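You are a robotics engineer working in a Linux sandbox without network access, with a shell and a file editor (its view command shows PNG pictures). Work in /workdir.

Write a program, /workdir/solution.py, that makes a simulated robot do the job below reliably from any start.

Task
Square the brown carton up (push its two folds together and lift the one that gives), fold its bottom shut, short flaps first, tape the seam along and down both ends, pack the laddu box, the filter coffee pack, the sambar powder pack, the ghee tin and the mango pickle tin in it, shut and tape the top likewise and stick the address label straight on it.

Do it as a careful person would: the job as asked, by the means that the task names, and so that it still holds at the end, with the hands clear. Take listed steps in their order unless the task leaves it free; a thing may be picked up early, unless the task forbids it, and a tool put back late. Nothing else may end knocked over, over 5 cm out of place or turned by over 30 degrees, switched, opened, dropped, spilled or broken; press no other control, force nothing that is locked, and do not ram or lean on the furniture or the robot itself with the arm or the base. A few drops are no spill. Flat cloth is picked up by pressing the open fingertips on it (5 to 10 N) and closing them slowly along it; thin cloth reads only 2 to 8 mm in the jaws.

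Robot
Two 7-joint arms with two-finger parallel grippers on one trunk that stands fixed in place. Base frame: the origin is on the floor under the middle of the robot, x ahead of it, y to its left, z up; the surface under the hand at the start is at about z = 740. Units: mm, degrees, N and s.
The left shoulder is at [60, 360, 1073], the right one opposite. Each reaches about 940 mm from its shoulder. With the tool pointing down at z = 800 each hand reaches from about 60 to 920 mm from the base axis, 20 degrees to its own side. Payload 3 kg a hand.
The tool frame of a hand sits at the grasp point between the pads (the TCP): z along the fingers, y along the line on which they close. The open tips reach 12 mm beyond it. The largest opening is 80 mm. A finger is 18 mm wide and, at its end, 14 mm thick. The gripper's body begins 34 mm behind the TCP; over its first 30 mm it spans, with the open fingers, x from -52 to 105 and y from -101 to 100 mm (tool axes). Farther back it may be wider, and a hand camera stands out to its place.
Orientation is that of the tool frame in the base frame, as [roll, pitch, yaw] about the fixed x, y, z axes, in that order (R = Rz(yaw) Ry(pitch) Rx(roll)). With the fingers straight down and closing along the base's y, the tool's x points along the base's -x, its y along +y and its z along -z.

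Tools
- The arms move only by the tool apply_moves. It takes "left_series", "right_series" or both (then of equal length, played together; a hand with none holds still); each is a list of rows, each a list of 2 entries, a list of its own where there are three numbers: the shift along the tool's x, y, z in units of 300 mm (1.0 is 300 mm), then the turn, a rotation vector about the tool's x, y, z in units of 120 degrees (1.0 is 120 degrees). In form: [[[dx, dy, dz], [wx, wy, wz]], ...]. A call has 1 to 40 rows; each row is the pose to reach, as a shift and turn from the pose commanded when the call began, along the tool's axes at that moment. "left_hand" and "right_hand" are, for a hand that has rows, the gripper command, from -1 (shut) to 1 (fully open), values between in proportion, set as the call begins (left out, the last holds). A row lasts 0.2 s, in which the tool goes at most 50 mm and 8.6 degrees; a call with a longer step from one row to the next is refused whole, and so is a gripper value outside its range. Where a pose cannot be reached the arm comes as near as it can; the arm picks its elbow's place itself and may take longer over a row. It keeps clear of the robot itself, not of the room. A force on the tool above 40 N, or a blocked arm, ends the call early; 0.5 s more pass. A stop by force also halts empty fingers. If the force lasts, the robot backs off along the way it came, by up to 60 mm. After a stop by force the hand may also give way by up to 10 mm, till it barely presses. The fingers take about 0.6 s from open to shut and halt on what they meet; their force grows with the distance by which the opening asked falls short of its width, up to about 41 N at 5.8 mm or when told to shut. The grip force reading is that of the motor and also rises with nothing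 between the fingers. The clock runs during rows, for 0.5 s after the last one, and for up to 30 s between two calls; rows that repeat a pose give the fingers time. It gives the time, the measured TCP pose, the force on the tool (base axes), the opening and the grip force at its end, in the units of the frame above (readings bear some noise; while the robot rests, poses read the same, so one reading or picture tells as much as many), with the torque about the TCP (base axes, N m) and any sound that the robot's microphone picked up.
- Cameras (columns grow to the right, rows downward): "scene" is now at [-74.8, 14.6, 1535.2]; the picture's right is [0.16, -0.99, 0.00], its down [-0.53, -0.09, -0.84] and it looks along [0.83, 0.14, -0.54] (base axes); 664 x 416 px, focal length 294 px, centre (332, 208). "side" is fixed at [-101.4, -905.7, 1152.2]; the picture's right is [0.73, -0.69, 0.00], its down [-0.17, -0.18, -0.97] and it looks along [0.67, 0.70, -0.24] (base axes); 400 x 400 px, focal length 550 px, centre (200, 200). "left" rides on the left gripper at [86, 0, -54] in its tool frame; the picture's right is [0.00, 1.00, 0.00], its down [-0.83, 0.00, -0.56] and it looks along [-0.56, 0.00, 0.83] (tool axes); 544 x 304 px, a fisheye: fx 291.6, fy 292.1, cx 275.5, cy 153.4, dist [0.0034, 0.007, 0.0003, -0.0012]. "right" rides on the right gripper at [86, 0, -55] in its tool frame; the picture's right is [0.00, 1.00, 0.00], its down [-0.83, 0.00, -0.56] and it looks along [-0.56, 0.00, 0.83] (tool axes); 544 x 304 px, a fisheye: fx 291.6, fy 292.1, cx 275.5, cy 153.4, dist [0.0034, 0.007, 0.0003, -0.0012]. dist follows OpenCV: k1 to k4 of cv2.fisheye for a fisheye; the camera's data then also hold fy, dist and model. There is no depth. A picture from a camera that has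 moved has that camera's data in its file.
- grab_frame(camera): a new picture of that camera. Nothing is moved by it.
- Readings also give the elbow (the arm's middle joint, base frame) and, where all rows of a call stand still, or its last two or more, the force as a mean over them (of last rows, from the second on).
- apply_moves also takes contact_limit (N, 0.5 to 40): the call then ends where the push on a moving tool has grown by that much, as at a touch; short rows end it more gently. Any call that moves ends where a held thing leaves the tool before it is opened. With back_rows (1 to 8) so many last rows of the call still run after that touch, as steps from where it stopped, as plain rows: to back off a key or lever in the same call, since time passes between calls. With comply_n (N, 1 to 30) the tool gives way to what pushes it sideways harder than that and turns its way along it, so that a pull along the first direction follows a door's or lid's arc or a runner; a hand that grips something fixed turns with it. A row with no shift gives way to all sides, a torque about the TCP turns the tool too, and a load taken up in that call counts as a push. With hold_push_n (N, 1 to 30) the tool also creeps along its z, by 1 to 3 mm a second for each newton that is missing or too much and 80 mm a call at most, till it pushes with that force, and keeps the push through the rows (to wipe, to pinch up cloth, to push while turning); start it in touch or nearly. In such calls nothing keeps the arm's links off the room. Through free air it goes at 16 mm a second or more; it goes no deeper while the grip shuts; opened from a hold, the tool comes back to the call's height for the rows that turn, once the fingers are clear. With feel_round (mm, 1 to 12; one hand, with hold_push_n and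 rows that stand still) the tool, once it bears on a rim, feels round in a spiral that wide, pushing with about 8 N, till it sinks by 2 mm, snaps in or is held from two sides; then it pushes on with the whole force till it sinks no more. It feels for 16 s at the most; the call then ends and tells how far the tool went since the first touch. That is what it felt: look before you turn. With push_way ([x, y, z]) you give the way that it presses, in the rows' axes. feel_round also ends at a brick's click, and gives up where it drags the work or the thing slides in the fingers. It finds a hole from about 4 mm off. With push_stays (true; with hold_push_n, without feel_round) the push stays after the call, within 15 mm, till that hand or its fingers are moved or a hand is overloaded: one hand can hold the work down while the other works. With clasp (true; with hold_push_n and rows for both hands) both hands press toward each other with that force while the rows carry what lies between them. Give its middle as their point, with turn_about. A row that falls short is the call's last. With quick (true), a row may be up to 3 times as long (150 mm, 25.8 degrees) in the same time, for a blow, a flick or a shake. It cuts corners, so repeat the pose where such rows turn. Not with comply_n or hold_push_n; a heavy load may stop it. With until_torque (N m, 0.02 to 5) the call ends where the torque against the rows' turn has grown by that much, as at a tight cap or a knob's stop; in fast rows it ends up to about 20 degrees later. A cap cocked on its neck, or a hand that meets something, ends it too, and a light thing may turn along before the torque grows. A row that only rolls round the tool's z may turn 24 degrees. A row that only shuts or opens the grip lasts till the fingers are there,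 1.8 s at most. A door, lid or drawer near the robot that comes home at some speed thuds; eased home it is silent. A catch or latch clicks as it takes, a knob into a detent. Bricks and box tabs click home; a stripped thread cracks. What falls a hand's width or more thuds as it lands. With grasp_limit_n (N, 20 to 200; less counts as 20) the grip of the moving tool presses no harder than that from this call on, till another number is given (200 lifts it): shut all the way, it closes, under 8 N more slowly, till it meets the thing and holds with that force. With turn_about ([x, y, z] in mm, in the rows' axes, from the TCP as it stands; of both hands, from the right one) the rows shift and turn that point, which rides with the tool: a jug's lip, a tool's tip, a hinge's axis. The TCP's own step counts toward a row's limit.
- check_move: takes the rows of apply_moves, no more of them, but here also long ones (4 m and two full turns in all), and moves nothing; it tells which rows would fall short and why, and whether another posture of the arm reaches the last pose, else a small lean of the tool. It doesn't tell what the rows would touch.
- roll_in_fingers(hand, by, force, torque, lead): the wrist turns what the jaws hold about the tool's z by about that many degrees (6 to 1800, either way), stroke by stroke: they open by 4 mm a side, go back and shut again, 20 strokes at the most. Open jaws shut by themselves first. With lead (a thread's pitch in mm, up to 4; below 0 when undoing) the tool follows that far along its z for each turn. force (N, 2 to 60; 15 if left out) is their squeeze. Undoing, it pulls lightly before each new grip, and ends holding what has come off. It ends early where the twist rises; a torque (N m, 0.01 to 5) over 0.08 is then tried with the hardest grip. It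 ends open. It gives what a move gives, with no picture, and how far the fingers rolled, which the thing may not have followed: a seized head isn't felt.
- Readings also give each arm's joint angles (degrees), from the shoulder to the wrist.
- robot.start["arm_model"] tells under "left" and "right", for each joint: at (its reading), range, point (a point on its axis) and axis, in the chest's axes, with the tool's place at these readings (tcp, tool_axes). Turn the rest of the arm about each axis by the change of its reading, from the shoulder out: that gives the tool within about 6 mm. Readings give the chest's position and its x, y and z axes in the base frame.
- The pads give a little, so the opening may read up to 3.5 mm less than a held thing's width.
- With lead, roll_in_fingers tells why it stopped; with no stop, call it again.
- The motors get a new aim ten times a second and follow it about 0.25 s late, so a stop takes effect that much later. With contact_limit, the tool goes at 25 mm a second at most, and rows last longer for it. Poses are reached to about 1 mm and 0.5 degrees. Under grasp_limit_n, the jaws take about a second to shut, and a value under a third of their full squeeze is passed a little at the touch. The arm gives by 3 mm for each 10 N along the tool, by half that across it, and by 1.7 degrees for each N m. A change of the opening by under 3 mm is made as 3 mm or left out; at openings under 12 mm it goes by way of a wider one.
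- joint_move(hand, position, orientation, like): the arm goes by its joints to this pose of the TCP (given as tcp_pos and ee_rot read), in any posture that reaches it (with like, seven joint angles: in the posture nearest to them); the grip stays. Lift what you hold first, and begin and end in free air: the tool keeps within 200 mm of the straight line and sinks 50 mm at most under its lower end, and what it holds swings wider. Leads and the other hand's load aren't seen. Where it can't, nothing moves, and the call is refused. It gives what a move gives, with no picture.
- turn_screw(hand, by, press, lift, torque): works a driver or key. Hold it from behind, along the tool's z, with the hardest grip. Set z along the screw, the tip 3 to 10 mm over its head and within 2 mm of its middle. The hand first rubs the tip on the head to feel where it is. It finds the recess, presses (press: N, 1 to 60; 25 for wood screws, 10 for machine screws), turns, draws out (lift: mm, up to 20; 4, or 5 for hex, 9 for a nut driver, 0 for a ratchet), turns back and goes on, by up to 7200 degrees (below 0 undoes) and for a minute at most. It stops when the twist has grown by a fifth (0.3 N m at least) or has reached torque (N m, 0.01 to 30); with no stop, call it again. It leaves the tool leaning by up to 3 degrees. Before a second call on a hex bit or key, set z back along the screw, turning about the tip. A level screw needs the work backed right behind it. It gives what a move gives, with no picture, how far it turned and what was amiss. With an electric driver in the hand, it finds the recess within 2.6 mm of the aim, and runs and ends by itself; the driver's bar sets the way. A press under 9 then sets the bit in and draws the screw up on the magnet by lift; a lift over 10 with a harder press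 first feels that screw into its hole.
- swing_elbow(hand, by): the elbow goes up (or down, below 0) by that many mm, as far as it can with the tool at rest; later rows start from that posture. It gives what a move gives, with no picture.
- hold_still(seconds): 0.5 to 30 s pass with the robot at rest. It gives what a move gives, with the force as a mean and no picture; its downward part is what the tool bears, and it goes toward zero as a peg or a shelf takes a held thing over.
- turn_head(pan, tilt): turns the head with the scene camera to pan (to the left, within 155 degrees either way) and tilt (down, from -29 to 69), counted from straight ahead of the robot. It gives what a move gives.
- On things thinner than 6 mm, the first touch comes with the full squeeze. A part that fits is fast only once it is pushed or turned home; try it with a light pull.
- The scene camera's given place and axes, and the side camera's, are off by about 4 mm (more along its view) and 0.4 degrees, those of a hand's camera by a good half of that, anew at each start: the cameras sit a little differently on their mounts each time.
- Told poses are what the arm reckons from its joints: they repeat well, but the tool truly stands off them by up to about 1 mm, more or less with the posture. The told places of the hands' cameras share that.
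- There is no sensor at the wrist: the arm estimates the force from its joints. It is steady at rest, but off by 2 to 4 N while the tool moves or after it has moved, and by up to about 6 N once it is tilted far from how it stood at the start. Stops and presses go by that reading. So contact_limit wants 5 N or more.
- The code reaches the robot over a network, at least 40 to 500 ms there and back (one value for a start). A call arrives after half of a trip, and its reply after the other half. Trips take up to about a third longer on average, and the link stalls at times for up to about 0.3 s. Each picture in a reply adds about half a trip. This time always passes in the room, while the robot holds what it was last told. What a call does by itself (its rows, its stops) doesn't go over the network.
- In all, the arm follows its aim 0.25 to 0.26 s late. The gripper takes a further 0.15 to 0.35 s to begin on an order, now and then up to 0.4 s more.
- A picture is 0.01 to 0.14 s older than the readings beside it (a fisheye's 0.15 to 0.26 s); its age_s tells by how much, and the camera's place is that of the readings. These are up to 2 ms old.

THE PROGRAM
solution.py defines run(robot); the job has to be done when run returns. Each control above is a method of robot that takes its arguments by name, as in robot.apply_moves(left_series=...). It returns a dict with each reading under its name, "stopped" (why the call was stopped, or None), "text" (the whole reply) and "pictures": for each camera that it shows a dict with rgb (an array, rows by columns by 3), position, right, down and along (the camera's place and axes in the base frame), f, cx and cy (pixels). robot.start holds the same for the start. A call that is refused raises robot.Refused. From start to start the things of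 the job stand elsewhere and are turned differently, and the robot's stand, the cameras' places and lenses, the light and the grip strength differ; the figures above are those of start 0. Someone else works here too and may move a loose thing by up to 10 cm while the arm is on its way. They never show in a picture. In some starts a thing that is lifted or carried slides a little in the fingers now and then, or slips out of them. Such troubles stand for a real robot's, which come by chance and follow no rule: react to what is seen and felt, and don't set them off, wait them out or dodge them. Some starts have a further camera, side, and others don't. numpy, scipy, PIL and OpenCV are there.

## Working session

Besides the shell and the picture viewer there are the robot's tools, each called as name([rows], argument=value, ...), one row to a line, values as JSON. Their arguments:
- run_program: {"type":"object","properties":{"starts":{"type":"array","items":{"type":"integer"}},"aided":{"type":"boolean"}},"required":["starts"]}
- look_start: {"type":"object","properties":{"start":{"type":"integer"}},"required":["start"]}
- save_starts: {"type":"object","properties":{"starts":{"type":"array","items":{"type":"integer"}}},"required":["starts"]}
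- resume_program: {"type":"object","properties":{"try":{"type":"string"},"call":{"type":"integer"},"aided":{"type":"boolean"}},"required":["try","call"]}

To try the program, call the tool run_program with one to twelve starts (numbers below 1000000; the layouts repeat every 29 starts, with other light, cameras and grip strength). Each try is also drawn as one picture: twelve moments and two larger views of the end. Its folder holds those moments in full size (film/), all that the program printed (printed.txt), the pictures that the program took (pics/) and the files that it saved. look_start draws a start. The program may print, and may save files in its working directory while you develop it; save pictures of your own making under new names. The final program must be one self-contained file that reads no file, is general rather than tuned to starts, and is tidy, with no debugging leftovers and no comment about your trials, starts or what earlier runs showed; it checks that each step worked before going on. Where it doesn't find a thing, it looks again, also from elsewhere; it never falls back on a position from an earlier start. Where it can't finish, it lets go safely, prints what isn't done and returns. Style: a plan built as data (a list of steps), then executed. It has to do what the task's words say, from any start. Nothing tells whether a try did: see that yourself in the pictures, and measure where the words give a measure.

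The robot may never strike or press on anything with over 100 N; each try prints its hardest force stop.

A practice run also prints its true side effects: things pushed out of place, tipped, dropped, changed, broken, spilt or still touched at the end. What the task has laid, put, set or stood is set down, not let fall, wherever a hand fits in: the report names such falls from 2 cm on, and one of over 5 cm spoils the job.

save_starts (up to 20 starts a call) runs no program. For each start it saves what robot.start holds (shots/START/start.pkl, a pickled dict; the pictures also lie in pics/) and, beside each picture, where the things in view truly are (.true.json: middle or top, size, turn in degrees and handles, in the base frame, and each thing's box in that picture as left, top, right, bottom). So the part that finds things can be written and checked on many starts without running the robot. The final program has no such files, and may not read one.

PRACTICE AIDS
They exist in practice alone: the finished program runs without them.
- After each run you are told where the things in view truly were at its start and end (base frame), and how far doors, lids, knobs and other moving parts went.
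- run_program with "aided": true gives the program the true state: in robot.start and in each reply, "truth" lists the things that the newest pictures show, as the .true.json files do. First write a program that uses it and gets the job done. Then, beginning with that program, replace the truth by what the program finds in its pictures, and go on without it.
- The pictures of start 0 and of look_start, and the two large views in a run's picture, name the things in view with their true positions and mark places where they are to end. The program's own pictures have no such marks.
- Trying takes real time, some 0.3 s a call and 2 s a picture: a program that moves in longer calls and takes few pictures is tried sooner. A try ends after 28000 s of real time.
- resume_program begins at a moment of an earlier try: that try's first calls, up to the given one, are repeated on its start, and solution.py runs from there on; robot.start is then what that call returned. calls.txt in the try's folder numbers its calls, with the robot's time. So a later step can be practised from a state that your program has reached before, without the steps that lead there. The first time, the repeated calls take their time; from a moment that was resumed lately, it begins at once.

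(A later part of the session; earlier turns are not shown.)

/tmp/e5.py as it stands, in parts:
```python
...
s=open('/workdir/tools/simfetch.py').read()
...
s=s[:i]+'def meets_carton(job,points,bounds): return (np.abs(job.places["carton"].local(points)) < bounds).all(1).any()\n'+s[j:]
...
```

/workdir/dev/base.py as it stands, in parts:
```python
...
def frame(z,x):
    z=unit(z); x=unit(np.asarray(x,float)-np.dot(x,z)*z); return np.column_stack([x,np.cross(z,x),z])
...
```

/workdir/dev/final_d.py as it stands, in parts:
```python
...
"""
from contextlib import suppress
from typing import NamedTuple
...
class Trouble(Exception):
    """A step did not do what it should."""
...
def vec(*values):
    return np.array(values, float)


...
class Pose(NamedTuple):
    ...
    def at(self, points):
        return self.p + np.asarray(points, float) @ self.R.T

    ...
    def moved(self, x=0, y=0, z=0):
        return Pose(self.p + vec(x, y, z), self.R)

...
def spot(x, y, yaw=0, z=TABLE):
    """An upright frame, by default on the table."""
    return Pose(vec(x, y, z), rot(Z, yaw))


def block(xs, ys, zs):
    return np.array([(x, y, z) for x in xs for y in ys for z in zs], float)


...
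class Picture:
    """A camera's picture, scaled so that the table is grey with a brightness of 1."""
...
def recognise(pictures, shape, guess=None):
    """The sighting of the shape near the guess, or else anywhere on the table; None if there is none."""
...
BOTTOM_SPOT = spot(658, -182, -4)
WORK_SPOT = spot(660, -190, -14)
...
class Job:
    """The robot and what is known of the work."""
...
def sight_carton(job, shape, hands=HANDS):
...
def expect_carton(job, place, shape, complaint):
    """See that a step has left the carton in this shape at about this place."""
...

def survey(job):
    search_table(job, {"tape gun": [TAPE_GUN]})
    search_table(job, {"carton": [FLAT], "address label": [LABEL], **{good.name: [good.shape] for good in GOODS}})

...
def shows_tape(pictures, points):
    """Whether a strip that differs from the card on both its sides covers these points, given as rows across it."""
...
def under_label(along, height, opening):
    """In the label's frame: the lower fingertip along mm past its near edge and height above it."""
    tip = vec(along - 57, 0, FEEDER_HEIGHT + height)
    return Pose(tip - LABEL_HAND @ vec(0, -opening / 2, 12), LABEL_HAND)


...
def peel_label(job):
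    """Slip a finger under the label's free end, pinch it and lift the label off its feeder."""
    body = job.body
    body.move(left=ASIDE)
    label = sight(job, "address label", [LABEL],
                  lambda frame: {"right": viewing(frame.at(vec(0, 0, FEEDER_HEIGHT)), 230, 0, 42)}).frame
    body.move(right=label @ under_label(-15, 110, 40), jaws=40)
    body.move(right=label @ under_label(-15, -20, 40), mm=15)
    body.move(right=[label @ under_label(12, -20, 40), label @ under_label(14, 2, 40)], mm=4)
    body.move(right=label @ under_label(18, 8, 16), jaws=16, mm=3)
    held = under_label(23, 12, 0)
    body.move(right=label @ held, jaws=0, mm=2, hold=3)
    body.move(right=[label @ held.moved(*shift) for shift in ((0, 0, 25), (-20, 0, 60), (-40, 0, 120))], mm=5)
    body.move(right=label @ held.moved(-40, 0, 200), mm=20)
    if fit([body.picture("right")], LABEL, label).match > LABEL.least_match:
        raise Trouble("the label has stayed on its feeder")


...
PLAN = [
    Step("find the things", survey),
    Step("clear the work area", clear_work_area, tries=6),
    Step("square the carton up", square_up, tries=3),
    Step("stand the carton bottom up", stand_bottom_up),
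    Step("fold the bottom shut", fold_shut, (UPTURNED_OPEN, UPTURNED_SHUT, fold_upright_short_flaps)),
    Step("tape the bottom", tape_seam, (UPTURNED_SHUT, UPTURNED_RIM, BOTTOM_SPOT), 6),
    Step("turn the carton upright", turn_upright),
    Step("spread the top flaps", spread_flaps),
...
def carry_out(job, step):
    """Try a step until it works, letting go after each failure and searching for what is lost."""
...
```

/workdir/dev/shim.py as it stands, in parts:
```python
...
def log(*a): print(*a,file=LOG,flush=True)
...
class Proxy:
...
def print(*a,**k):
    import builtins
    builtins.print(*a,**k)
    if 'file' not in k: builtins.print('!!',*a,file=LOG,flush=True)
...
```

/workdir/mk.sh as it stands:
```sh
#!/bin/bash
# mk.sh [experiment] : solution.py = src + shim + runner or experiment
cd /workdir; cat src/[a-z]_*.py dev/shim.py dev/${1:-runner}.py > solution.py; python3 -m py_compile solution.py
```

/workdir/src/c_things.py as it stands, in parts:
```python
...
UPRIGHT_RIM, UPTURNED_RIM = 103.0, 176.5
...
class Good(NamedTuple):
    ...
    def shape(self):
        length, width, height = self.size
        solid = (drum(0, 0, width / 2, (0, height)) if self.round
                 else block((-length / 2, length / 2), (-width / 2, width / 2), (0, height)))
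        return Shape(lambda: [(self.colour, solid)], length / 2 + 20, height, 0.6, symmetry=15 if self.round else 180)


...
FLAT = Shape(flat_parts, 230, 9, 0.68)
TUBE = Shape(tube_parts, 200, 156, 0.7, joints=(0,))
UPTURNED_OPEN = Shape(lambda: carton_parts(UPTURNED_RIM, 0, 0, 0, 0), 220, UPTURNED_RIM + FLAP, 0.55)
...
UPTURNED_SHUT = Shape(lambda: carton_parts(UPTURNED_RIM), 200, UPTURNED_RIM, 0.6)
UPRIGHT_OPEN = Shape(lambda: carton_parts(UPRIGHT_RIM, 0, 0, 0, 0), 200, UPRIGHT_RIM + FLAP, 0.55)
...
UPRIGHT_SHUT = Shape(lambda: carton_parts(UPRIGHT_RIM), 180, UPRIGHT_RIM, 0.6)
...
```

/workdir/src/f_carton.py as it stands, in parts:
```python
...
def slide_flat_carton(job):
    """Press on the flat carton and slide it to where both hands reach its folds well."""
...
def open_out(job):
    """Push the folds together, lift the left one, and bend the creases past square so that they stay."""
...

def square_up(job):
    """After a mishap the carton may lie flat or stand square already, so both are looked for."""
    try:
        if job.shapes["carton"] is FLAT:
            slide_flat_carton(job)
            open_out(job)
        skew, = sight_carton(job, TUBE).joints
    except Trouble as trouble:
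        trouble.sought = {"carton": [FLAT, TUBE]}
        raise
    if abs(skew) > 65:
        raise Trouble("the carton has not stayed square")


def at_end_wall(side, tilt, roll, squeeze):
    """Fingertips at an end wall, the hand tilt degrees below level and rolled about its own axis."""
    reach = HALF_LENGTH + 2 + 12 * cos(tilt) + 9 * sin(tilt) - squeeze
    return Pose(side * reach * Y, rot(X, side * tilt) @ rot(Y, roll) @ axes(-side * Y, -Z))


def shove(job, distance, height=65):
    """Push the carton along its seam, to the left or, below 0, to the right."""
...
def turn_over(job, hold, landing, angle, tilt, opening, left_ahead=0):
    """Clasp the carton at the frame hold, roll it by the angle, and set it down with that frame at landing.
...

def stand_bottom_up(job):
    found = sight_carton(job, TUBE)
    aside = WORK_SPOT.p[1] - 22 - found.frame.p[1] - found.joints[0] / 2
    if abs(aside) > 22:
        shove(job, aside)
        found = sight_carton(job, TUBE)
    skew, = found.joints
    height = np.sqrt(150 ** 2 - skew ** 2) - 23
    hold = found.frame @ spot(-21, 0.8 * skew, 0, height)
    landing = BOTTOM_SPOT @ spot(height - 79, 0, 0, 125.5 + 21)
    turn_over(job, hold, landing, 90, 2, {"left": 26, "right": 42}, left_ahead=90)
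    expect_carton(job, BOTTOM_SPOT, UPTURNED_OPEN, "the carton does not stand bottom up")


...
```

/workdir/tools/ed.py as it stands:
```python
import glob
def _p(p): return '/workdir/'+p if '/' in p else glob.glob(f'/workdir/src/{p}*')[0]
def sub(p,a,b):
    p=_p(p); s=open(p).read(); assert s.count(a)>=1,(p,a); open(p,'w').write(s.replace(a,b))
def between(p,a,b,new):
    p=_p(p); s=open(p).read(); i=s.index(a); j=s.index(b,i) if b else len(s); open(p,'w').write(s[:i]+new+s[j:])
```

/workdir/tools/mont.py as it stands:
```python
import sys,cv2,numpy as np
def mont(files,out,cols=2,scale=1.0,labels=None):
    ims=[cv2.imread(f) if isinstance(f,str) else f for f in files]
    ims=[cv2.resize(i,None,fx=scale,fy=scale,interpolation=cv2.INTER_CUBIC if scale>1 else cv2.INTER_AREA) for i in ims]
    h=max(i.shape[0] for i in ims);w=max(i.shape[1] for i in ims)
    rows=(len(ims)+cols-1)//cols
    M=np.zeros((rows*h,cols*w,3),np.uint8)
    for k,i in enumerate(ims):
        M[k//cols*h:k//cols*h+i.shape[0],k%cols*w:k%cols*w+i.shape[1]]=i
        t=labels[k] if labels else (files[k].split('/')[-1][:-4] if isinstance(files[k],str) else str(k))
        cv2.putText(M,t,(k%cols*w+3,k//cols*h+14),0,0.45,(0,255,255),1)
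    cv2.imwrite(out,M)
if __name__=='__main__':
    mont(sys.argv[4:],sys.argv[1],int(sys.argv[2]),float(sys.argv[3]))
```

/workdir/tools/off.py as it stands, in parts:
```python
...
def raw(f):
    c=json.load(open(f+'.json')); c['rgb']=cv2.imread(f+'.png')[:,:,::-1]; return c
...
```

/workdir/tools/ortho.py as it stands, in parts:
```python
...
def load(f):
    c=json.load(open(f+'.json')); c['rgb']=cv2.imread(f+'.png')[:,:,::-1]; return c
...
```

View /workdir/v/a.png

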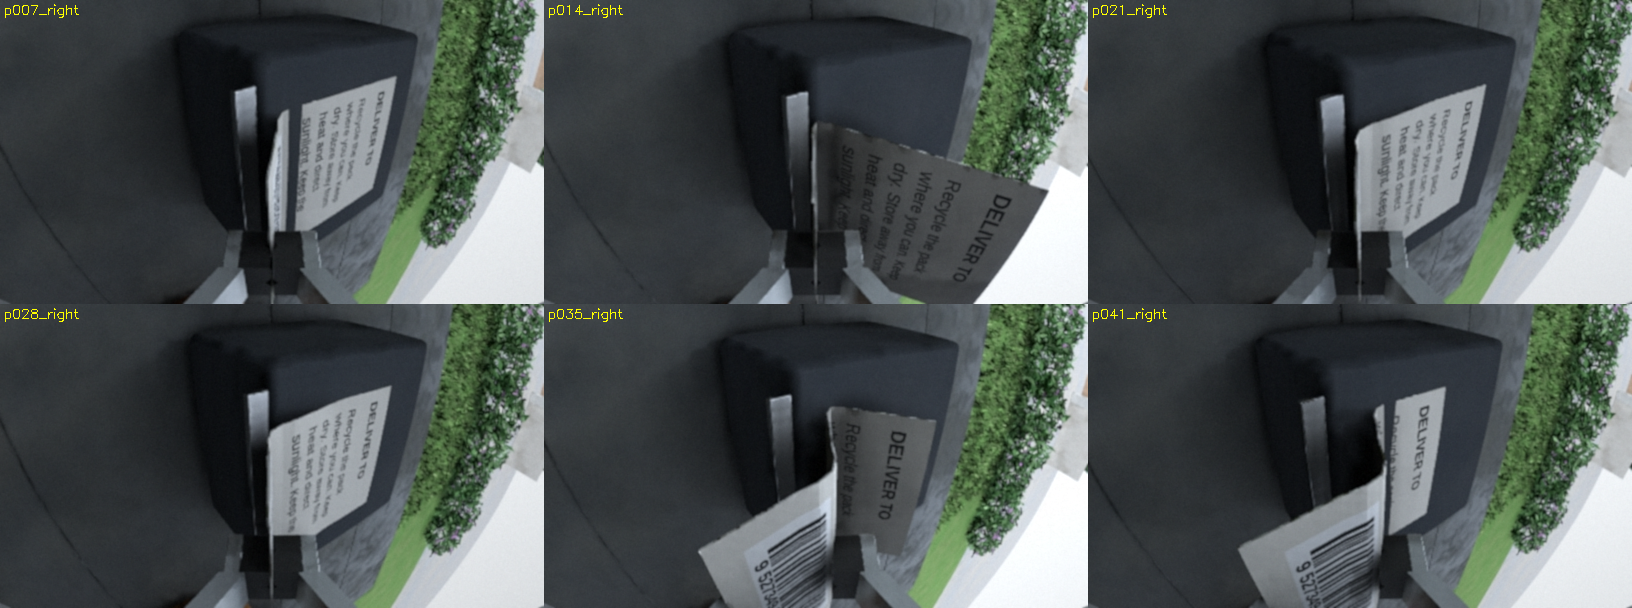

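```bash
cd /workdir; python3 - <<'E'
exec(open('tools/ed.py').read())
sub('j_','under_label(18, 8, 16), jaws=16, mm=3)\n    held = under_label(23, 12, 0)','under_label(19, 11, 16), jaws=16, mm=3)\n    held = under_label(25, 16, 0)')
E
cat > dev/exp2102d.py <<'E'
def raw_(f):
    c=json.load(open(f+'.json')); c['rgb']=cv2.imread(f+'.png')[:,:,::-1]; return c
def run(robot):
    global sight
    job=Job(Proxy(robot)); JOB[0]=job; body=job.body
    R='/workdir/runs/160_start2102/pics/'
    body.grey.update(right=Picture(raw_(R+'005_right')).grey,left=Picture(raw_(R+'004_left')).grey)
    job.places.update({'carton':spot(680,-92,-5),'address label':spot(946,-286,-2)}); job.shapes.update({'carton':UPRIGHT_SHUT})
    _s=sight
    def sight(job,name,*a):
        f=_s(job,name,*a)
        return f._replace(frame=spot(946+CFG['err'],-286,-2)) if 'label' in name else f
    log('RESULT',[carry_out(job,s._replace(tries=1)) for s in PLAN[-2:]])
E
echo '{"err":-6}' > dev/cfg.json; ./mk.sh exp2102d
```

```text
(no output)
```

resume_program(try="160_start2102", call=344, aided=true)

```text
start 2102: the program ran to its end; ended at 918 s after 47 calls; force stops 0; side effects: none; picture: runs/165_start2102/film.png
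truly, at the start (base frame, mm): brown carton middle [656.0, -82.0, 742.0], turned -74.0 degrees; laddu box middle [638.0, 293.0, 757.0], turned 16.0 degrees; brown carton inside top [614.0, -94.0, 818.0], turned -74.0 degrees; filter coffee pack middle [636.0, 132.0, 758.0], turned -25.0 degrees; sambar powder pack middle [809.0, 205.0, 755.0], turned -29.0 degrees; ghee tin middle [756.0, 110.0, 760.0], turned -92.0 degrees; mango pickle tin middle [831.0, 88.0, 760.0], turned -93.0 degrees; address label middle [946.0, -286.0, 815.0], turned -92.0 degrees; brown carton back bottom flap middle [612.0, -250.0, 751.0], turned to 0.0 degrees (shut 90.0, open 0.0); brown carton back wall middle [697.0, -226.0, 751.0], turned to 178.0 degrees (shut 90.0, open 0.0); brown carton front bottom flap middle [571.0, -106.0, 742.0], turned to 0.0 degrees (shut 90.0, open 0.0); brown carton left bottom flap middle [565.0, -71.0, 748.0], turned to 0.0 degrees (shut 90.0, open 0.0); brown carton left wall middle [647.0, -48.0, 748.0], turned to 2.0 degrees (shut 90.0, open 0.0); brown carton back top flap middle [783.0, -202.0, 751.0], turned to 0.0 degrees (shut 90.0, open 0.0); brown carton front top flap middle [742.0, -57.0, 742.0], turned to 0.0 degrees (shut 90.0, open 0.0); brown carton left top flap middle [729.0, -25.0, 748.0], turned to 0.0 degrees (shut 90.0, open 0.0)
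truly, at the end (base frame, mm): brown carton middle [758.0, -95.0, 792.0], turned -96.0 degrees; address label middle [650.0, -81.0, 845.0], turned -6.0 degrees; brown carton left top flap middle [689.0, -15.0, 839.0], turned to 89.9 degrees (shut 90.0, open 0.0); brown carton right top flap middle [673.0, -161.0, 839.0], turned to 89.9 degrees (shut 90.0, open 0.0); brown carton back top flap middle [643.0, -85.0, 843.0], turned to 90.2 degrees (shut 90.0, open 0.0); brown carton left wall middle [693.0, 23.0, 792.0], turned to 89.3 degrees (shut 90.0, open 0.0); brown carton right wall middle [669.0, -199.0, 792.0], turned to 89.3 degrees (shut 90.0, open 0.0); brown carton front top flap middle [720.0, -91.0, 843.0], turned to 90.2 degrees (shut 90.0, open 0.0); brown carton back wall middle [605.0, -81.0, 792.0], turned to 90.7 degrees (shut 90.0, open 0.0)
truly, parts that move: brown carton back bottom flap turns from 90 (shut) to 0 (open) degrees: 0 at the start, 0 to 0 on the way, 0 at the end; brown carton back wall turns from 90 (shut) to 0 (open) degrees: 178 at the start, 90.7 to 178 on the way, 90.7 at the end; brown carton front bottom flap turns from 90 (shut) to 0 (open) degrees: 0 at the start, 0 to 0 on the way, 0 at the end; brown carton left bottom flap turns from 90 (shut) to 0 (open) degrees: 0 at the start, 0 to 0 on the way, 0 at the end; brown carton left wall turns from 90 (shut) to 0 (open) degrees: 2 at the start, 2 to 89.3 on the way, 89.3 at the end; brown carton back top flap turns from 90 (shut) to 0 (open) degrees: 0 at the start, 0 to 90.3 on the way, 90.2 at the end; brown carton front top flap turns from 90 (shut) to 0 (open) degrees: 0 at the start, 0 to 90.3 on the way, 90.2 at the end; brown carton left top flap turns from 90 (shut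) to 0 (open) degrees: 0 at the start, 0 to 90 on the way, 89.9 at the end
```

```bash
cd /workdir; echo '{"err":4}' > dev/cfg.json
```

```text
(no output)
```

resume_program(try="160_start2102", call=344, aided=true)

```text
start 2102: the program ran to its end; ended at 918 s after 47 calls; force stops 0; side effects: none; picture: runs/166_start2102/film.png
truly, at the start (base frame, mm): brown carton middle [656.0, -82.0, 742.0], turned -74.0 degrees; laddu box middle [638.0, 293.0, 757.0], turned 16.0 degrees; brown carton inside top [614.0, -94.0, 818.0], turned -74.0 degrees; filter coffee pack middle [636.0, 132.0, 758.0], turned -25.0 degrees; sambar powder pack middle [809.0, 205.0, 755.0], turned -29.0 degrees; ghee tin middle [756.0, 110.0, 760.0], turned -92.0 degrees; mango pickle tin middle [831.0, 88.0, 760.0], turned -93.0 degrees; address label middle [946.0, -286.0, 815.0], turned -92.0 degrees; brown carton back bottom flap middle [612.0, -250.0, 751.0], turned to 0.0 degrees (shut 90.0, open 0.0); brown carton back wall middle [697.0, -226.0, 751.0], turned to 178.0 degrees (shut 90.0, open 0.0); brown carton front bottom flap middle [571.0, -106.0, 742.0], turned to 0.0 degrees (shut 90.0, open 0.0); brown carton left bottom flap middle [565.0, -71.0, 748.0], turned to 0.0 degrees (shut 90.0, open 0.0); brown carton left wall middle [647.0, -48.0, 748.0], turned to 2.0 degrees (shut 90.0, open 0.0); brown carton back top flap middle [783.0, -202.0, 751.0], turned to 0.0 degrees (shut 90.0, open 0.0); brown carton front top flap middle [742.0, -57.0, 742.0], turned to 0.0 degrees (shut 90.0, open 0.0); brown carton left top flap middle [729.0, -25.0, 748.0], turned to 0.0 degrees (shut 90.0, open 0.0)
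truly, at the end (base frame, mm): brown carton middle [758.0, -92.0, 792.0], turned -96.0 degrees; address label middle [650.0, -86.0, 845.0], turned -6.0 degrees; brown carton left top flap middle [690.0, -12.0, 839.0], turned to 89.9 degrees (shut 90.0, open 0.0); brown carton right top flap middle [674.0, -159.0, 839.0], turned to 89.9 degrees (shut 90.0, open 0.0); brown carton back top flap middle [643.0, -82.0, 843.0], turned to 90.2 degrees (shut 90.0, open 0.0); brown carton left wall middle [693.0, 26.0, 792.0], turned to 89.3 degrees (shut 90.0, open 0.0); brown carton right wall middle [670.0, -197.0, 792.0], turned to 89.3 degrees (shut 90.0, open 0.0); brown carton front top flap middle [720.0, -88.0, 843.0], turned to 90.2 degrees (shut 90.0, open 0.0); brown carton back wall middle [605.0, -78.0, 792.0], turned to 90.7 degrees (shut 90.0, open 0.0)
truly, parts that move: brown carton back bottom flap turns from 90 (shut) to 0 (open) degrees: 0 at the start, 0 to 0 on the way, 0 at the end; brown carton back wall turns from 90 (shut) to 0 (open) degrees: 178 at the start, 90.7 to 178 on the way, 90.7 at the end; brown carton front bottom flap turns from 90 (shut) to 0 (open) degrees: 0 at the start, 0 to 0 on the way, 0 at the end; brown carton left bottom flap turns from 90 (shut) to 0 (open) degrees: 0 at the start, 0 to 0 on the way, 0 at the end; brown carton left wall turns from 90 (shut) to 0 (open) degrees: 2 at the start, 2 to 89.3 on the way, 89.3 at the end; brown carton back top flap turns from 90 (shut) to 0 (open) degrees: 0 at the start, 0 to 90.3 on the way, 90.2 at the end; brown carton front top flap turns from 90 (shut) to 0 (open) degrees: 0 at the start, 0 to 90.3 on the way, 90.2 at the end; brown carton left top flap turns from 90 (shut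) to 0 (open) degrees: 0 at the start, 0 to 90 on the way, 89.9 at the end
```

```bash
cd /workdir; cp dev/final_d.py solution.py; for n in 165 166; do cat runs/${n}_*/log.txt | sed 's/C\[[-0-9,]*\][-0-9]* *//' | grep -v "see UPRIGHT\| J[lr] " | cut -c1-150 | sed -n '3,22p;$p'; grep "  label" runs/${n}_*/log.txt; done
```

```text
#5 R[670,-212,805] | 
#6 R[664,-257,1004] | 
#7 L[642,45,1033] R[642,-212,1032] | 
#10 L[600,481,1150] | 
#11 R[884,-286,952] | 
   see LABEL [941,-289] -2.0  m0.95 s1.00 err[-4.8 -3.2] -0.0 
#13 R[878,-284,947] w39.9 | 
#14 R[878,-284,817] | 
#15 R[907,-286,839] | add[947,-286,821]-92 
#16 R[902,-286,840] w16.1 | add[949,-287,826]-92 
#17 R[902,-286,844] e[0,-1,3]/1 w0.3 g36 | add[949,-287,831]-92t11 
#18 R[861,-283,961] | add[888,-284,914]-92t63 
#19 R[861,-284,1041] F[-4,1,-1] | add[888,-284,994]-92t62 
#21 R[650,-68,985] | add[653,-42,937]-6t62 
#22 R[646,-119,876] F[-1,5,0] | add[651,-72,862]-6t2 
#23 L[655,-23,900] w30.1 | 
#24 L[654,-36,861] e[0,-1,6]/0 F[-2,2,10] | add[651,-73,861]-6t1 
#25 (lF[-2,2,10]) R[645,-120,875] w10.1 | add[651,-75,859]-6 
#26 (lF[-2,2,10]) R[642,-149,874] | add[650,-81,845]-6 
#27 (lF[-1,2,9]) R[635,-208,995] | 
RESULT [True, True]
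   label [-32.1   2.4   0. ] 89.67898960602543 0.95436835
   label [-32.6   2.1   0. ] 89.17216856406293 0.9636235
   label [-32.5   1.7   0. ] 89.05976415777542 0.970421
#5 R[670,-213,805] | 
#6 R[664,-257,1005] F[-1,4,-2] | 
#7 L[642,45,1032] R[642,-212,1032] | 
#10 L[600,481,1148] | 
#11 R[885,-288,952] | 
   see LABEL [941,-288] -2.1  m0.95 s1.00 err[-4.7 -2.6] -0.1 
#13 R[888,-284,947] w39.9 | 
#14 R[888,-285,817] | 
#15 R[917,-285,839] | add[949,-286,825]-92 
#16 R[912,-285,841] w16.1 | add[952,-287,829]-92 
#17 R[912,-286,841] w0.3 g36 | add[956,-288,832]-92t4 
#18 R[871,-284,961] | add[894,-285,919]-92t63 
#19 R[870,-284,1042] | add[893,-285,999]-92t64 
#21 R[650,-70,985] | add[654,-47,943]-6t61 
#22 R[645,-122,876] | add[651,-79,864]-6t11 
#23 L[655,-25,899] w30.1 | 
#24 L[653,-38,861] e[-1,-1,6]/0 F[-2,4,11] | add[651,-78,864]-6t12 
#25 (lF[-1,3,11]) R[645,-122,877] w10.5 | add[651,-82,863]-6t22 
#26 (lF[-1,4,11]) R[642,-151,874] | add[650,-86,846]-6t2 
#27 (lF[-1,3,10]) R[635,-211,994] | 
RESULT [True, True]
   label [-32.   -5.5   0. ] 88.96863604546735 0.9562684
   label [-31.9  -5.6   0. ] 89.00316343555102 0.9662583
   label [-32.6  -5.9   0. ] 88.99440835124204 0.96960914
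```

```bash
cd /workdir; sed -n 91,128p src/g_flaps.py; sed -n 149,170p src/g_flaps.py; grep -n "expect_carton\|suppress(Trouble)\|contact_limit" src/*.py | cut -c1-170; sed -n 109,129p src/i_goods.py
```

```text
def fold_shut(job, shape, shut, fold_short_flaps):
    """Fold the short flaps, then the long ones; the left hand stays on them."""
    body = job.body
    found = sight_carton(job, shape)
    near, far = found.joints[:2] or (0, 0)
    rim = fold_short_flaps(body, found.frame.moved(z=shut.height))
    rim = fold_long_flap(body, rim, 1, far)
    body.move(left=[rim @ ON_BOTH_SHORT_FLAPS.moved(z=70), rim @ holding_down(40, 130, 80),
                    rim @ holding_down(77, 92, 50, 30)], mm=20)
    body.move(left=rim @ holding_down(77, 92, 10, 30), mm=6)
    release_long_flap(body, rim, 1)
    body.move(left=rim @ holding_down(77, 92, -3, 30), right=rim @ pinching_long(1, 20, 35))
    rim = fold_long_flap(body, rim, -1, near)
    body.move(left=[rim @ holding_down(77, 92, 60, 30), rim @ holding_down(10, 50, 65)], mm=15)
    body.move(left=rim @ holding_down(10, 50, 13), mm=4)
    release_long_flap(body, rim, -1)
    body.move(left=[rim @ holding_down(5, 50, 0), rim @ holding_down(0, 48, -13)], mm=3)
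    body.move(right=[rim @ Pose(vec(0, -170, 100), rot(X, -10) @ axes(Y, Z)),
                     rim @ Pose(vec(0, -270, 150), rot(X, -50) @ rot(Y, 120) @ axes(Y, -Z)), HOME["right"]])
    if sight_carton(job, shut, ["right"]).match < 0.85:
        raise Trouble("the flaps do not lie flat")


def hold_flaps_again(job, shape, height, place):
    """Put the carton back if it has been knocked from its place, and press its long flaps down once more."""
    body = job.body
    aside = sight_carton(job, shape).frame.local(place.p)[1]
    if aside < -25:  # level hands would come down on the goods
        shove(job, aside, height - 40)
        sight_carton(job, shape)
    distance, angle = job.places["carton"].gap(place)
    if distance > 30 or angle > 7:
        straighten(job, place, 0.65 * height)
        sight_carton(job, shape)
    rim = job.places["carton"].moved(z=height)
    body.move(left=[rim @ holding_down(0, 90, 170), rim @ holding_down(0, 50, 75)], right=HOME["right"], jaws=80)
    body.move(left=[rim @ holding_down(0, 50, 5), rim @ holding_down(0, 48, -13)], mm=4)

def spread_flaps(job):
    """Bend the four top flaps outward, two opposite ones at a time, so that a hand fits in."""
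    body = job.body
    rim = sight_carton(job, UPRIGHT_OPEN).frame.moved(z=UPRIGHT_RIM)

    def bend(pushing, start, opening):
        body.move_both(rim, [raised(start, 80)], jaws=opening, hold=2)
        body.move_both(rim, [start], mm=10)
        body.move_both(rim, [pushing(0, 66)] + [pushing(spread, 58) for spread in range(15, 106, 15)], mm=10)
        body.move_both(rim, [pushing(spread, 58) for spread in (80, 55, 40)] + [raised(pushing(40, 58), 130)], mm=15)

    bend(spreading_short, spreading_short(0, 60, 15), 80)
    start = spreading_long(0, 68, 10)
    body.move(left=rim @ Pose(vec(-60, 150, 170), start[0].R), jaws=0,
              right=[rim @ Pose(vec(60, -200, 170), rot(Z, 90) @ DOWN), rim @ Pose(vec(70, -120, 170), start[1].R)])
    bend(spreading_long, start, 0)
    body.move(left=HOME["left"], right=Pose(vec(720, -330, 1080), rot(Z, 90) @ DOWN), jaws=80)
    body.go_home()
    if min(sight_carton(job, UPRIGHT_SPREAD).joints) < 25:
        raise Trouble("the flaps have sprung back")


src/d_body.py:38:        Tells whether a contact_limit was met; any other stop is trouble.
src/d_body.py:71:        if stopped and "contact_limit" not in options:
src/d_body.py:86:        self.move(**{hand: pose.moved(z=-4)}, mm=5, contact_limit=6)
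src/d_body.py:88:        with suppress(Trouble):
src/e_looking.py:90:def expect_carton(job, place, shape, complaint):
src/f_carton.py:62:    bend((128, 46), (136, 47), (136, 46), mm=2, contact_limit=15)
src/f_carton.py:156:    expect_carton(job, BOTTOM_SPOT, UPTURNED_OPEN, "the carton does not stand bottom up")
src/f_carton.py:162:    expect_carton(job, WORK_SPOT, UPRIGHT_OPEN, "the carton does not stand upright")
src/h_tape.py:54:    if body.move(right=behind, mm=10, contact_limit=10):
src/h_tape.py:73:    body.move(right=end, mm=5, contact_limit=8)
src/h_tape.py:123:    body.move(right=grip.moved(z=-3), mm=4, contact_limit=8)
src/h_tape.py:195:    if body.move(right=butt, mm=10, contact_limit=10):
src/i_goods.py:115:    if body.move(**{hand: pose}, mm=10, contact_limit=8):
src/i_goods.py:134:    body.move(**{hand: pose}, mm=6, contact_limit=6)
src/z_plan.py:39:        with suppress(Trouble):
src/z_plan.py:44:        with suppress(Trouble):
src/z_plan.py:55:        with suppress(Trouble):
def take(job, good):
    """Grip the thing that has just been sighted; tells the way."""
    body, frame = job.body, job.places[good.name]
    hand, _, pose = way = way_to_take(good, frame)
    job.missed.add(good.name)
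    body.move(**{hand: [pose.moved(z=60), pose.moved(z=25)]}, jaws=good.size[1] + 22)
    if body.move(**{hand: pose}, mm=10, contact_limit=8):
        raise Trouble(f"the fingers do not get round the {good.name}")
    body.grip(hand, 0, hold=6, grasp_limit_n=20)
    if not -5 < body.width(hand) - good.size[1] < 2:
        raise Trouble(f"the {good.name} is not square in the jaws")
    gripped = fit([body.picture(hand)], good.shape, frame, 60, 0.5)
    note('gripped', frame.local(gripped.frame.p), round(gripped.match, 2), round(gripped.seen, 2))
    if gripped.match < 0.5 or np.linalg.norm(gripped.frame.p - frame.p) > 11:
        raise Trouble(f"the {good.name} is not gripped by its middle")
    job.missed.remove(good.name)
    job.dropped.pop(good.name, None)
    job.holding[hand] = Held(good.name, body.width(hand), pose)
    return way
```

```bash
cd /workdir; python3 - <<'E'
exec(open('tools/ed.py').read())
sub('a_','from contextlib import suppress','from contextlib import contextmanager, suppress')
between('e_','def expect_carton','def survey','''def expect_carton(job, shape, complaint):
    """See that a step has left the carton in this shape."""
    try:
        sight_carton(job, shape)
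    except Lost:
        raise Trouble(complaint) from None


@contextmanager
def carton_turning(before, after):
    """A mishap may leave the carton in either shape, so both are looked for then."""
    try:
        yield
    except Trouble as trouble:
        trouble.sought = {"carton": [before, after]}
        raise


''')
between('f_','def square_up','def at_end_wall','''def square_up(job):
    with carton_turning(FLAT, TUBE):
        if job.shapes["carton"] is FLAT:
            slide_flat_carton(job)
            open_out(job)
        skew, = sight_carton(job, TUBE).joints
    if abs(skew) > 65:
        raise Trouble("the carton has not stayed square")


''')
between('f_','def stand_bottom_up','','''def roll_tube(job):
    """Roll the squared carton from its side onto its top flaps."""
    found = sight_carton(job, TUBE)
    aside = WORK_SPOT.p[1] - 22 - found.frame.p[1] - found.joints[0] / 2
    if abs(aside) > 22:
        shove(job, aside)
        found = sight_carton(job, TUBE)
    skew, = found.joints
    height = np.sqrt(150 ** 2 - skew ** 2) - 23
    hold = found.frame @ spot(-21, 0.8 * skew, 0, height)
    landing = BOTTOM_SPOT @ spot(height - 79, 0, 0, 125.5 + 21)
    turn_over(job, hold, landing, 90, 2, {"left": 26, "right": 42}, left_ahead=90)
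    job.places["carton"] = BOTTOM_SPOT


def stand_bottom_up(job):
    with carton_turning(TUBE, UPTURNED_OPEN):
        if job.shapes["carton"] is TUBE:
            roll_tube(job)
        expect_carton(job, UPTURNED_OPEN, "the carton does not stand bottom up")


def turn_upright(job):
    with carton_turning(UPTURNED_SHUT, UPRIGHT_OPEN):
        if job.shapes["carton"] is UPTURNED_SHUT:
            hold = sight_carton(job, UPTURNED_SHUT).frame @ spot(0, 0, 0, UPTURNED_RIM + 2 - 75)
            turn_over(job, hold, WORK_SPOT @ spot(0, 0, 0, 75), 180, 7, 40)
            job.places["carton"] = WORK_SPOT
        expect_carton(job, UPRIGHT_OPEN, "the carton does not stand upright")
''')
sub('z_','stand_bottom_up),','stand_bottom_up, tries=3),')
sub('z_','turn_upright),','turn_upright, tries=3),')
E
sed -n 1,400p src/b_vision.py
```

```text
# -------------------------------------------------------------------- vision


def ramp(value, low, high):
    return np.clip((value - low) / (high - low), 0, 1)


class Colour(NamedTuple):
    """A range of hues with a least saturation; with white, very bright grey counts too."""
    hues: tuple
    saturation: float
    white: float = 0.0

    def share(self, hsv):
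        hue, saturation, value = cv2.split(hsv)
        low, high = self.hues
        inside = (high - low) / 2 - np.abs(wrap(hue - (low + high) / 2))
        tinted = ramp(inside, -4, 4) * ramp(saturation / self.saturation, 0.5, 1.5) * ramp(value, 0.12, 0.25)
        return np.maximum(tinted, self.white * ramp(value, 1.4, 2.0) * ramp(saturation, 0.4, 0.25))


CARD = Colour((25, 38), 0.2)
RED = Colour((-9, 9), 0.15)
ROLL = Colour((-9, 36), 0.2)
PAPER = Colour((0, -20), 1.0, white=1.0)


class Picture:
    """A camera's picture, scaled so that the table is grey with a brightness of 1."""

    def __init__(self, data, hidden=(), grey=None):
        self.eye = np.array(data["position"], float)
        self.axes = np.array([data["right"], data["down"], data["along"]], float)
        self.focal = vec(data["f"], data.get("fy", data["f"]))
        self.middle = vec(data["cx"], data["cy"])
        self.dist = data["dist"] if data.get("model") == "fisheye" else None
        rgb = np.asarray(data["rgb"], np.float32)
        self.clear = np.ones(rgb.shape[:2], np.uint8)
        for solid in hidden:
            if ((solid - self.eye) @ self.axes[2]).min() > 0:
                cv2.fillConvexPoly(self.clear, cv2.convexHull(self.project(solid).astype(np.int32)), 0)
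        self.grey = self.table_colour(rgb) if grey is None else grey
        self.rgb = rgb / self.grey

    def project(self, points):
        local = (points - self.eye) @ self.axes.T
        radius = np.hypot(local[..., 0], local[..., 1]) + 1e-9
        angle = np.arctan2(radius, local[..., 2])
        if self.dist is None:
            stretch = np.tan(np.minimum(angle, 1.5))
        else:
            stretch = angle * np.polyval([*self.dist[::-1], 1], angle ** 2)
        return self.middle + self.focal * local[..., :2] * (stretch / radius)[..., None]

    def sample(self, points, image=None):
        """The colours at a grid of points, and which of the points are in view."""
        pixels = self.project(points).astype(np.float32)
        colours = cv2.remap(self.rgb if image is None else image, pixels, None, cv2.INTER_LINEAR)
        return colours, cv2.remap(self.clear.astype(np.float32), pixels, None, cv2.INTER_LINEAR) > 0.99

    def table_colour(self, rgb):
        colours, seen = self.sample(block(range(580, 1000, 6), range(-600, 300, 6), [TABLE])[None], rgb)
        logs = np.log(colours[seen] + 1)
        tints = logs - logs.mean(1, keepdims=True)
        alike = np.ones(len(logs), bool)
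        for width in (0.2, 0.1, 0.06):
            alike = np.linalg.norm(tints - np.median(tints[alike], 0), axis=1) < width
        return np.exp(np.median(tints[alike], 0) + np.median(logs[alike])).astype(np.float32)


class Overhead:
    """A picture cast on a level plane: a square map about a centre, step mm to the pixel."""

    def __init__(self, picture, centre, reach, step):
        self.eye, self.step = picture.eye, step
        self.corner = centre - vec(reach, reach, 0)
        ticks = np.arange(0, 2 * reach, step)
        self.points = self.corner + np.dstack([*np.meshgrid(ticks, ticks), np.zeros((len(ticks),) * 2)])
        rgb, self.seen = picture.sample(self.points)
        self.hsv = cv2.cvtColor(rgb, cv2.COLOR_RGB2HSV)

    def outline(self, solids):
        """The mask of the pixels that these convex solids cover."""
        mask = np.zeros(self.seen.shape, np.uint8)
        for solid in solids:
            rays = solid - self.eye
            cast = self.eye + rays * ((self.corner[2] - self.eye[2]) / np.minimum(rays[:, 2:], -20))
            pixels = np.round((cast - self.corner)[:, :2] / self.step * 16).astype(np.int32)
            cv2.fillConvexPoly(mask, cv2.convexHull(pixels), 1, shift=4)
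        return mask


class Shape(NamedTuple):
    """How a thing looks: parts(*joints) lists its convex solids, each with its colour."""
    parts: object
    reach: float
    height: float
    least_match: float
    joints: tuple = ()
    symmetry: float = 180


class Sighting(NamedTuple):
    frame: Pose
    joints: tuple
    match: float
    seen: float
    pictures: list


def climb(score, start, steps):
    """Maximise score, starting anew with ever smaller steps."""
    best = np.array(start, float)
    for size in (1, -0.4, 0.15):
        simplex = np.vstack([np.zeros(len(best)), np.eye(len(best)) * size])
        options = {"initial_simplex": simplex, "xatol": abs(size) / 12, "fatol": np.inf}
        best = best + steps * minimize(lambda shift: -score(best + steps * shift), simplex[0],
                                       method="Nelder-Mead", options=options).x
    return best


def fit(pictures, shape, guess, margin=40, step=1.0):
    """Slide, turn and bend the shape from a guess until its outline best covers its colours."""
    centre = guess.at(vec(0, 0, shape.height))
    maps = [Overhead(picture, centre, shape.reach + margin, step) for picture in pictures]
    colours = {colour for colour, _ in shape.parts(*shape.joints)}
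    lettering = np.ones((2 * round(2 / step) + 1,) * 2)
    evidence = [(view, colour,
                 view.seen * (2 * cv2.morphologyEx(colour.share(view.hsv), cv2.MORPH_CLOSE, lettering) - 1))
                for view in maps for colour in colours]

    def masks(values):
        frame, parts = spot(*values[:3], guess.p[2]), shape.parts(*values[3:])
        for view, colour, votes in evidence:
            yield view, votes, view.outline([frame.at(solid) for own, solid in parts if own == colour])

    def score(values):
        return sum(float(votes[mask > 0].sum()) for _, votes, mask in masks(values))

    stride = 8 * step
    values = climb(score, [*guess.p[:2], guess.yaw, *shape.joints],
                   vec(stride, stride, min(8, 60 * stride / shape.reach), *[12] * len(shape.joints)))
    inner, outer, seen = [], [], []
    blur, band = (np.ones((2 * round(width / step) + 1,) * 2, np.uint8) for width in (4, 11))
    for view, votes, mask in masks(values):
        inner.append(votes[(mask > 0) & view.seen])
        outer.append(votes[(cv2.dilate(mask, band) > cv2.dilate(mask, blur)) & view.seen])
        seen.append(len(inner[-1]) / max(1, mask.sum()))
    inner, outer = np.concatenate(inner), np.concatenate(outer)
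    match = (inner.mean() - outer.mean()) / 2 if len(inner) and len(outer) else 0.0
    seen = np.reshape(seen, (len(maps), -1)).min(1).max()
    frame = spot(*values[:3], guess.p[2])
    if shape.symmetry == 360:  # its first part tells which way it points, so that part has to be there
        colour, solid = shape.parts(*values[3:])[0]
        pointer = np.concatenate([votes[view.outline([frame.at(solid)]) > 0]
                                  for view, own, votes in evidence if own == colour])
        match *= pointer.sum() > -0.2 * len(pointer)
    return Sighting(frame, tuple(values[3:]), match, seen, pictures)


def patches(picture, shape):
    """Frames on the table under the patches of the shape's first colour, the largest first."""
    colour, solid = shape.parts(*shape.joints)[0]
    one_way = shape.symmetry == 360
    view = Overhead(picture, vec(780, -260, TABLE + shape.height), 790, 2.0)
    on_table = view.seen & (np.abs(view.points[..., 0] - 770) < 260)
    share = (colour if colour == PAPER else colour._replace(white=0)).share(view.hsv)
    mask = cv2.morphologyEx(((share > 0.5) & on_table).astype(np.uint8), cv2.MORPH_CLOSE, np.ones((3, 3)))
    mask = cv2.morphologyEx(mask, cv2.MORPH_OPEN, np.ones((4, 4)))
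    contours = cv2.findContours(mask, cv2.RETR_EXTERNAL, cv2.CHAIN_APPROX_SIMPLE)[0]
    found = []
    for contour in sorted(contours, key=cv2.contourArea, reverse=True):
        middle, _, yaw = cv2.minAreaRect(contour)
        if 0.04 < cv2.contourArea(contour) * (view.step / shape.reach) ** 2 < 5:
            found.append([spot(*(view.corner[:2] + vec(*middle) * view.step), yaw + turn)
                          @ spot(-solid[:, 0].mean() * one_way, 0, 0, 0) for turn in range(0, 180 + 180 * one_way, 90)])
    return sum(found[:4], [])


def recognise(pictures, shape, guess=None):
    """The sighting of the shape near the guess, or else anywhere on the table; None if there is none."""
    fine = float(np.clip(shape.reach / 200, 0.5, 1))

    def best_of(seeds):
        rough = [fit(pictures, shape, seed, 110, 3 * fine) for seed in seeds]
        if rough:
            best = max(rough, key=lambda found: found.match * min(1, found.seen / 0.8))
            found = fit(pictures, shape._replace(joints=best.joints), best.frame, 30, fine)
            if found.match > shape.least_match and found.seen > 0.5:
                return found._replace(frame=spot(*found.frame.p[:2], wrap(found.frame.yaw, shape.symmetry),
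                                                 found.frame.p[2]))
        return None

    if guess is not None and (found := best_of([guess])):
        if np.linalg.norm(found.frame.p - guess.p) < 30 and abs(wrap(found.frame.yaw - guess.yaw, shape.symmetry)) < 20:
            return found
    return best_of([guess] * (guess is not None) + [seed for picture in pictures for seed in patches(picture, shape)])
```

```bash
cd /workdir; sed -n 239,330p src/h_tape.py; cat tools/tapes.py
```

```text
def shows_tape(pictures, points):
    """Whether a strip that differs from the card on both its sides covers these points, given as rows across it."""
    contrasts = []
    for picture in pictures:
        colours, seen = picture.sample(points, cv2.blur(picture.rgb, (3, 3)))
        logs = np.log(colours + 0.01)
        card = (logs[:, 0] + logs[:, 3]) / 2
        contrasts.append(np.linalg.norm(logs[:, 1:3] - card[:, None], axis=2).min(1) * seen.all(1))
    note('tape', (np.max(contrasts, 0) * 100).astype(int))
    return np.sum(np.max(contrasts, 0) < 0.07) <= 1


def bare_stretches(job, shape, height):
    """Look at the seam from above and at each end wall from its side."""
    body = job.body
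    found = sight_carton(job, shape)
    rim = found.frame.moved(z=height)
    across = vec(-45, -9, 9, 45)[:, None] * X
    body.move(**{hand: viewing(rim.at(vec(0, 114 * side, -50)), 200, rim.yaw - 90 * side, 56)
                 for hand, side in zip(HANDS, (1, -1))}, jaws=80)
    stretches = {"seam": (found.pictures, block((0,), range(-104, 105, 8), (2,))),
                 **{hand + " end": ([body.picture(hand)], block((0,), (114 * side,), range(-10, -35, -4)))
                    for hand, side in zip(HANDS, (1, -1))}}
    body.move(**HOME)
    return [name for name, (pictures, line) in stretches.items()
            if not shows_tape(pictures, rim.at(line[:, None] + across))]


def lay_tape(job, shape, height):
    """While the left hand holds the carton: roll tape up the right end, along the seam and down the left end."""
    body = job.body
    rim = sight_carton(job, shape, ["right"]).frame.moved(z=height)
    take_gun(job)

    body.move(right=upending(job))
    roll(body, rim, (-165, -TAIL, 85), (-140, -TAIL, 85), mm=15, deg=6)
    check_gun(body, rim, -140)
    wall = roll_on_wall(body, rim, -1, -TAIL, 85)
    over_the_edge = [(wall + y, z, 85) for y, z in ((0, 2), (-2, 13), (5, 20), (16, 19), (19, 11))]
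    roll(body, rim, *over_the_edge, (-60, 9, 85), mm=5)
    check_gun(body, rim, -60)
    body.move(left=rim @ holding_down(0, 50, 20), mm=5)
    body.move(left=[rim @ holding_down(0, 90, 60), rim @ holding_down(0, 300, 100), ASIDE], mm=25)
    roll(body, rim, (-20, 9, 70), (20, 9, 55), (60, 9, 45), (105, 9, 45), mm=6, deg=3)
    roll(body, rim, (112, 12, 45), (134, 12, 35), (134, -8, 16), mm=5, deg=3)

    brace = Pose(rim.at(vec(0, 64, 6)), BRACING)
    around = [Pose(vec(560, 400, 1230), BRACING), Pose(vec(600, 30, 1200), BRACING), brace.moved(z=90)]
    try:
        body.move(left=around + [brace.moved(z=28)], right=body.aim["right"], jaws=0)
        body.move(left=brace, right=body.aim["right"], mm=4)
        wall = roll_on_wall(body, rim, 1, -8, 16)
        roll(body, rim, (wall, -TAIL, 16), (135, -TAIL, 16), mm=4)
    finally:
        body.move(left=around[::-1])
        roll(body, rim, *CUTTING, mm=10)


def tape_seam(job, shape, height, place):
    """Tape the seam unless that is done, see that the gun is back at its place, and check the tape."""
    if "tape gun" in job.dropped:
        fetch_gun(job, shape)
    if height not in job.taped:
        if job.body.aim["left"].p[2] > TABLE + height + 60:
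            hold_flaps_again(job, shape, height, place)
        lay_tape(job, shape, height)
        job.taped.add(height)
        return_gun(job, height + 45)
    if "tape gun" in job.dropped:
        take_gun(job)
        return_gun(job)
    job.body.go_home()
    if bare := bare_stretches(job, shape, height):
        job.taped.remove(height)
        raise Trouble("there is no tape on the " + " or the ".join(bare))
import sys,glob,json,cv2,numpy as np
# for each try: the last pair of end-wall views at each rim height, with the seam view before it, and the last picture
rows=[]
for R in sorted(glob.glob(f'/workdir/runs/{int(sys.argv[1]):03d}_start*')):
    fs=[f[:-5] for f in sorted(glob.glob(R+'/pics/*_[lr]*.json'))]; cs=[json.load(open(f+'.json')) for f in fs]
    last={}
    for i in range(2,len(fs)-1):
        a,b=cs[i],cs[i+1]
        if fs[i].endswith('left') and fs[i+1].endswith('right') and abs(a['along'][2]+.5)<.04 and abs(b['along'][2]+.5)<.04 and a['along'][1]<-.7 and b['along'][1]>.7:
            last[a['position'][2]>940]=i
    t=[]
    for k in (True,False):
        i=last[k]; t+=[cv2.imread(fs[j]+'.png')[:,120:424] for j in (i-1,i,i+1)]
    t.append(cv2.imread(fs[-1]+'.png')[:,120:424])
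    t=np.hstack([cv2.resize(x,(200,200),interpolation=cv2.INTER_AREA) for x in t]); t=np.clip(t*(105/t.mean()),0,255).astype(np.uint8)
    cv2.putText(t,R.split('start')[-1],(4,16),0,.6,(0,255,255),2); rows.append(t)
cv2.imwrite('/workdir/v/t1.png',np.vstack(rows[:6])); cv2.imwrite('/workdir/v/t2.png',np.vstack(rows[6:]))
```

```bash
cd /workdir; cat > /tmp/t.py <<'E'
exec(open('/workdir/tools/off.py').read())
C=[]
def note(*a): C.append(a[1])
for R in sorted(glob.glob('/workdir/runs/159_start*')+glob.glob('/workdir/runs/160_start*')):
    fs=[f[:-5] for f in sorted(glob.glob(R+'/pics/*_[lr]*.json'))]; cs=[json.load(open(f+'.json')) for f in fs]
    last=None
    for i in range(2,len(fs)-1):
        a,b=cs[i],cs[i+1]
        if fs[i].endswith('left') and fs[i+1].endswith('right') and abs(a['along'][2]+.5)<.04 and abs(b['along'][2]+.5)<.04 and a['along'][1]<-.7 and b['along'][1]>.7 and a['position'][2]>940: last=i
    if last is None: continue
    grey={h:Picture(raw(f'{R}/pics/{n}_{h}')).grey for h,n in (('left','004'),('right','005'))}
    out=R[-4:]
    for j,g in ((last+2,BOTTOM_SPOT),(last+4,WORK_SPOT)):
        ps=[load(f,40,grey[f.split('_')[-1]]) for f in fs[j:j+2]]
        f=recognise(ps,UPTURNED_SHUT,g)
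        pts=f.frame.moved(z=UPTURNED_RIM).at(block((0,),range(-104,105,8),(2,))[:,None]+vec(-45,-9,9,45)[:,None]*X)
        t=shows_tape(ps,pts); out+=f'  | m{f.match:.2f} {t} n<7:{(C[-1]<7).sum()} min{C[-1].min()} med{np.median(C[-1]):.0f}'
    print(out,flush=True)
E
python3 /tmp/t.py
```

```text
Traceback (most recent call last):
  File "/tmp/t.py", line 11, in <module>
    grey={h:Picture(raw(f'{R}/pics/{n}_{h}')).grey for h,n in (('left','004'),('right','005'))}
                    ~~~^^^^^^^^^^^^^^^^^^^^^
  File "<string>", line 8, in raw
FileNotFoundError: [Errno 2] No such file or directory: '/workdir/runs/159_start2080/pics/004_left.json'
```

```bash
cd /workdir; sed -i "s|grey={h:Picture.*|grey={f.split('_')[-1]:Picture(raw(f)).grey for f in fs[2:4]}|" /tmp/t.py; python3 /tmp/t.py
```

```text
2080  | m0.91 True n<7:0 min31 med41  | m0.74 True n<7:0 min37 med68
2081  | m0.92 True n<7:0 min31 med42  | m0.75 True n<7:0 min24 med138
2088  | m0.91 True n<7:0 min30 med41  | m0.75 True n<7:0 min24 med105
2089  | m0.89 True n<7:0 min33 med43  | m0.74 True n<7:0 min9 med113
2090  | m0.92 True n<7:0 min33 med44  | m0.72 True n<7:0 min18 med101
2091  | m0.93 True n<7:0 min30 med41  | m0.77 True n<7:0 min24 med110
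2092  | m0.95 True n<7:0 min34 med48  | m0.77 True n<7:1 min6 med86
2093  | m0.92 True n<7:0 min30 med42  | m0.76 True n<7:0 min17 med94
2094  | m0.92 True n<7:0 min33 med41  | m0.74 True n<7:0 min14 med117
2095  | m0.92 True n<7:0 min35 med43  | m0.72 True n<7:0 min29 med125
2096  | m0.91 True n<7:0 min29 med43  | m0.74 True n<7:0 min11 med106
2097  | m0.91 True n<7:0 min33 med43  | m0.73 True n<7:0 min23 med111
2098  | m0.89 True n<7:0 min32 med42  | m0.71 True n<7:0 min13 med124
2099  | m0.90 True n<7:0 min32 med42  | m0.75 True n<7:0 min12 med127
2101  | m0.92 True n<7:0 min34 med39  | m0.78 True n<7:0 min21 med112
2102  | m0.89 True n<7:0 min32 med40  | m0.73 True n<7:0 min18 med101
2103  | m0.92 True n<7:0 min29 med39  | m0.74 True n<7:0 min14 med124
2104  | m0.92 True n<7:0 min30 med39  | m0.74 True n<7:0 min14 med80
2105  | m0.92 True n<7:0 min31 med46  | m0.74 True n<7:0 min18 med94
2106  | m0.92 True n<7:0 min30 med40  | m0.76 True n<7:0 min11 med102
2107  | m0.94 True n<7:0 min31 med38  | m0.76 True n<7:0 min18 med128
2108  | m0.91 True n<7:0 min28 med40  | m0.76 True n<7:0 min14 med96
2109  | m0.90 True n<7:0 min28 med38  | m0.76 True n<7:0 min8 med114
```

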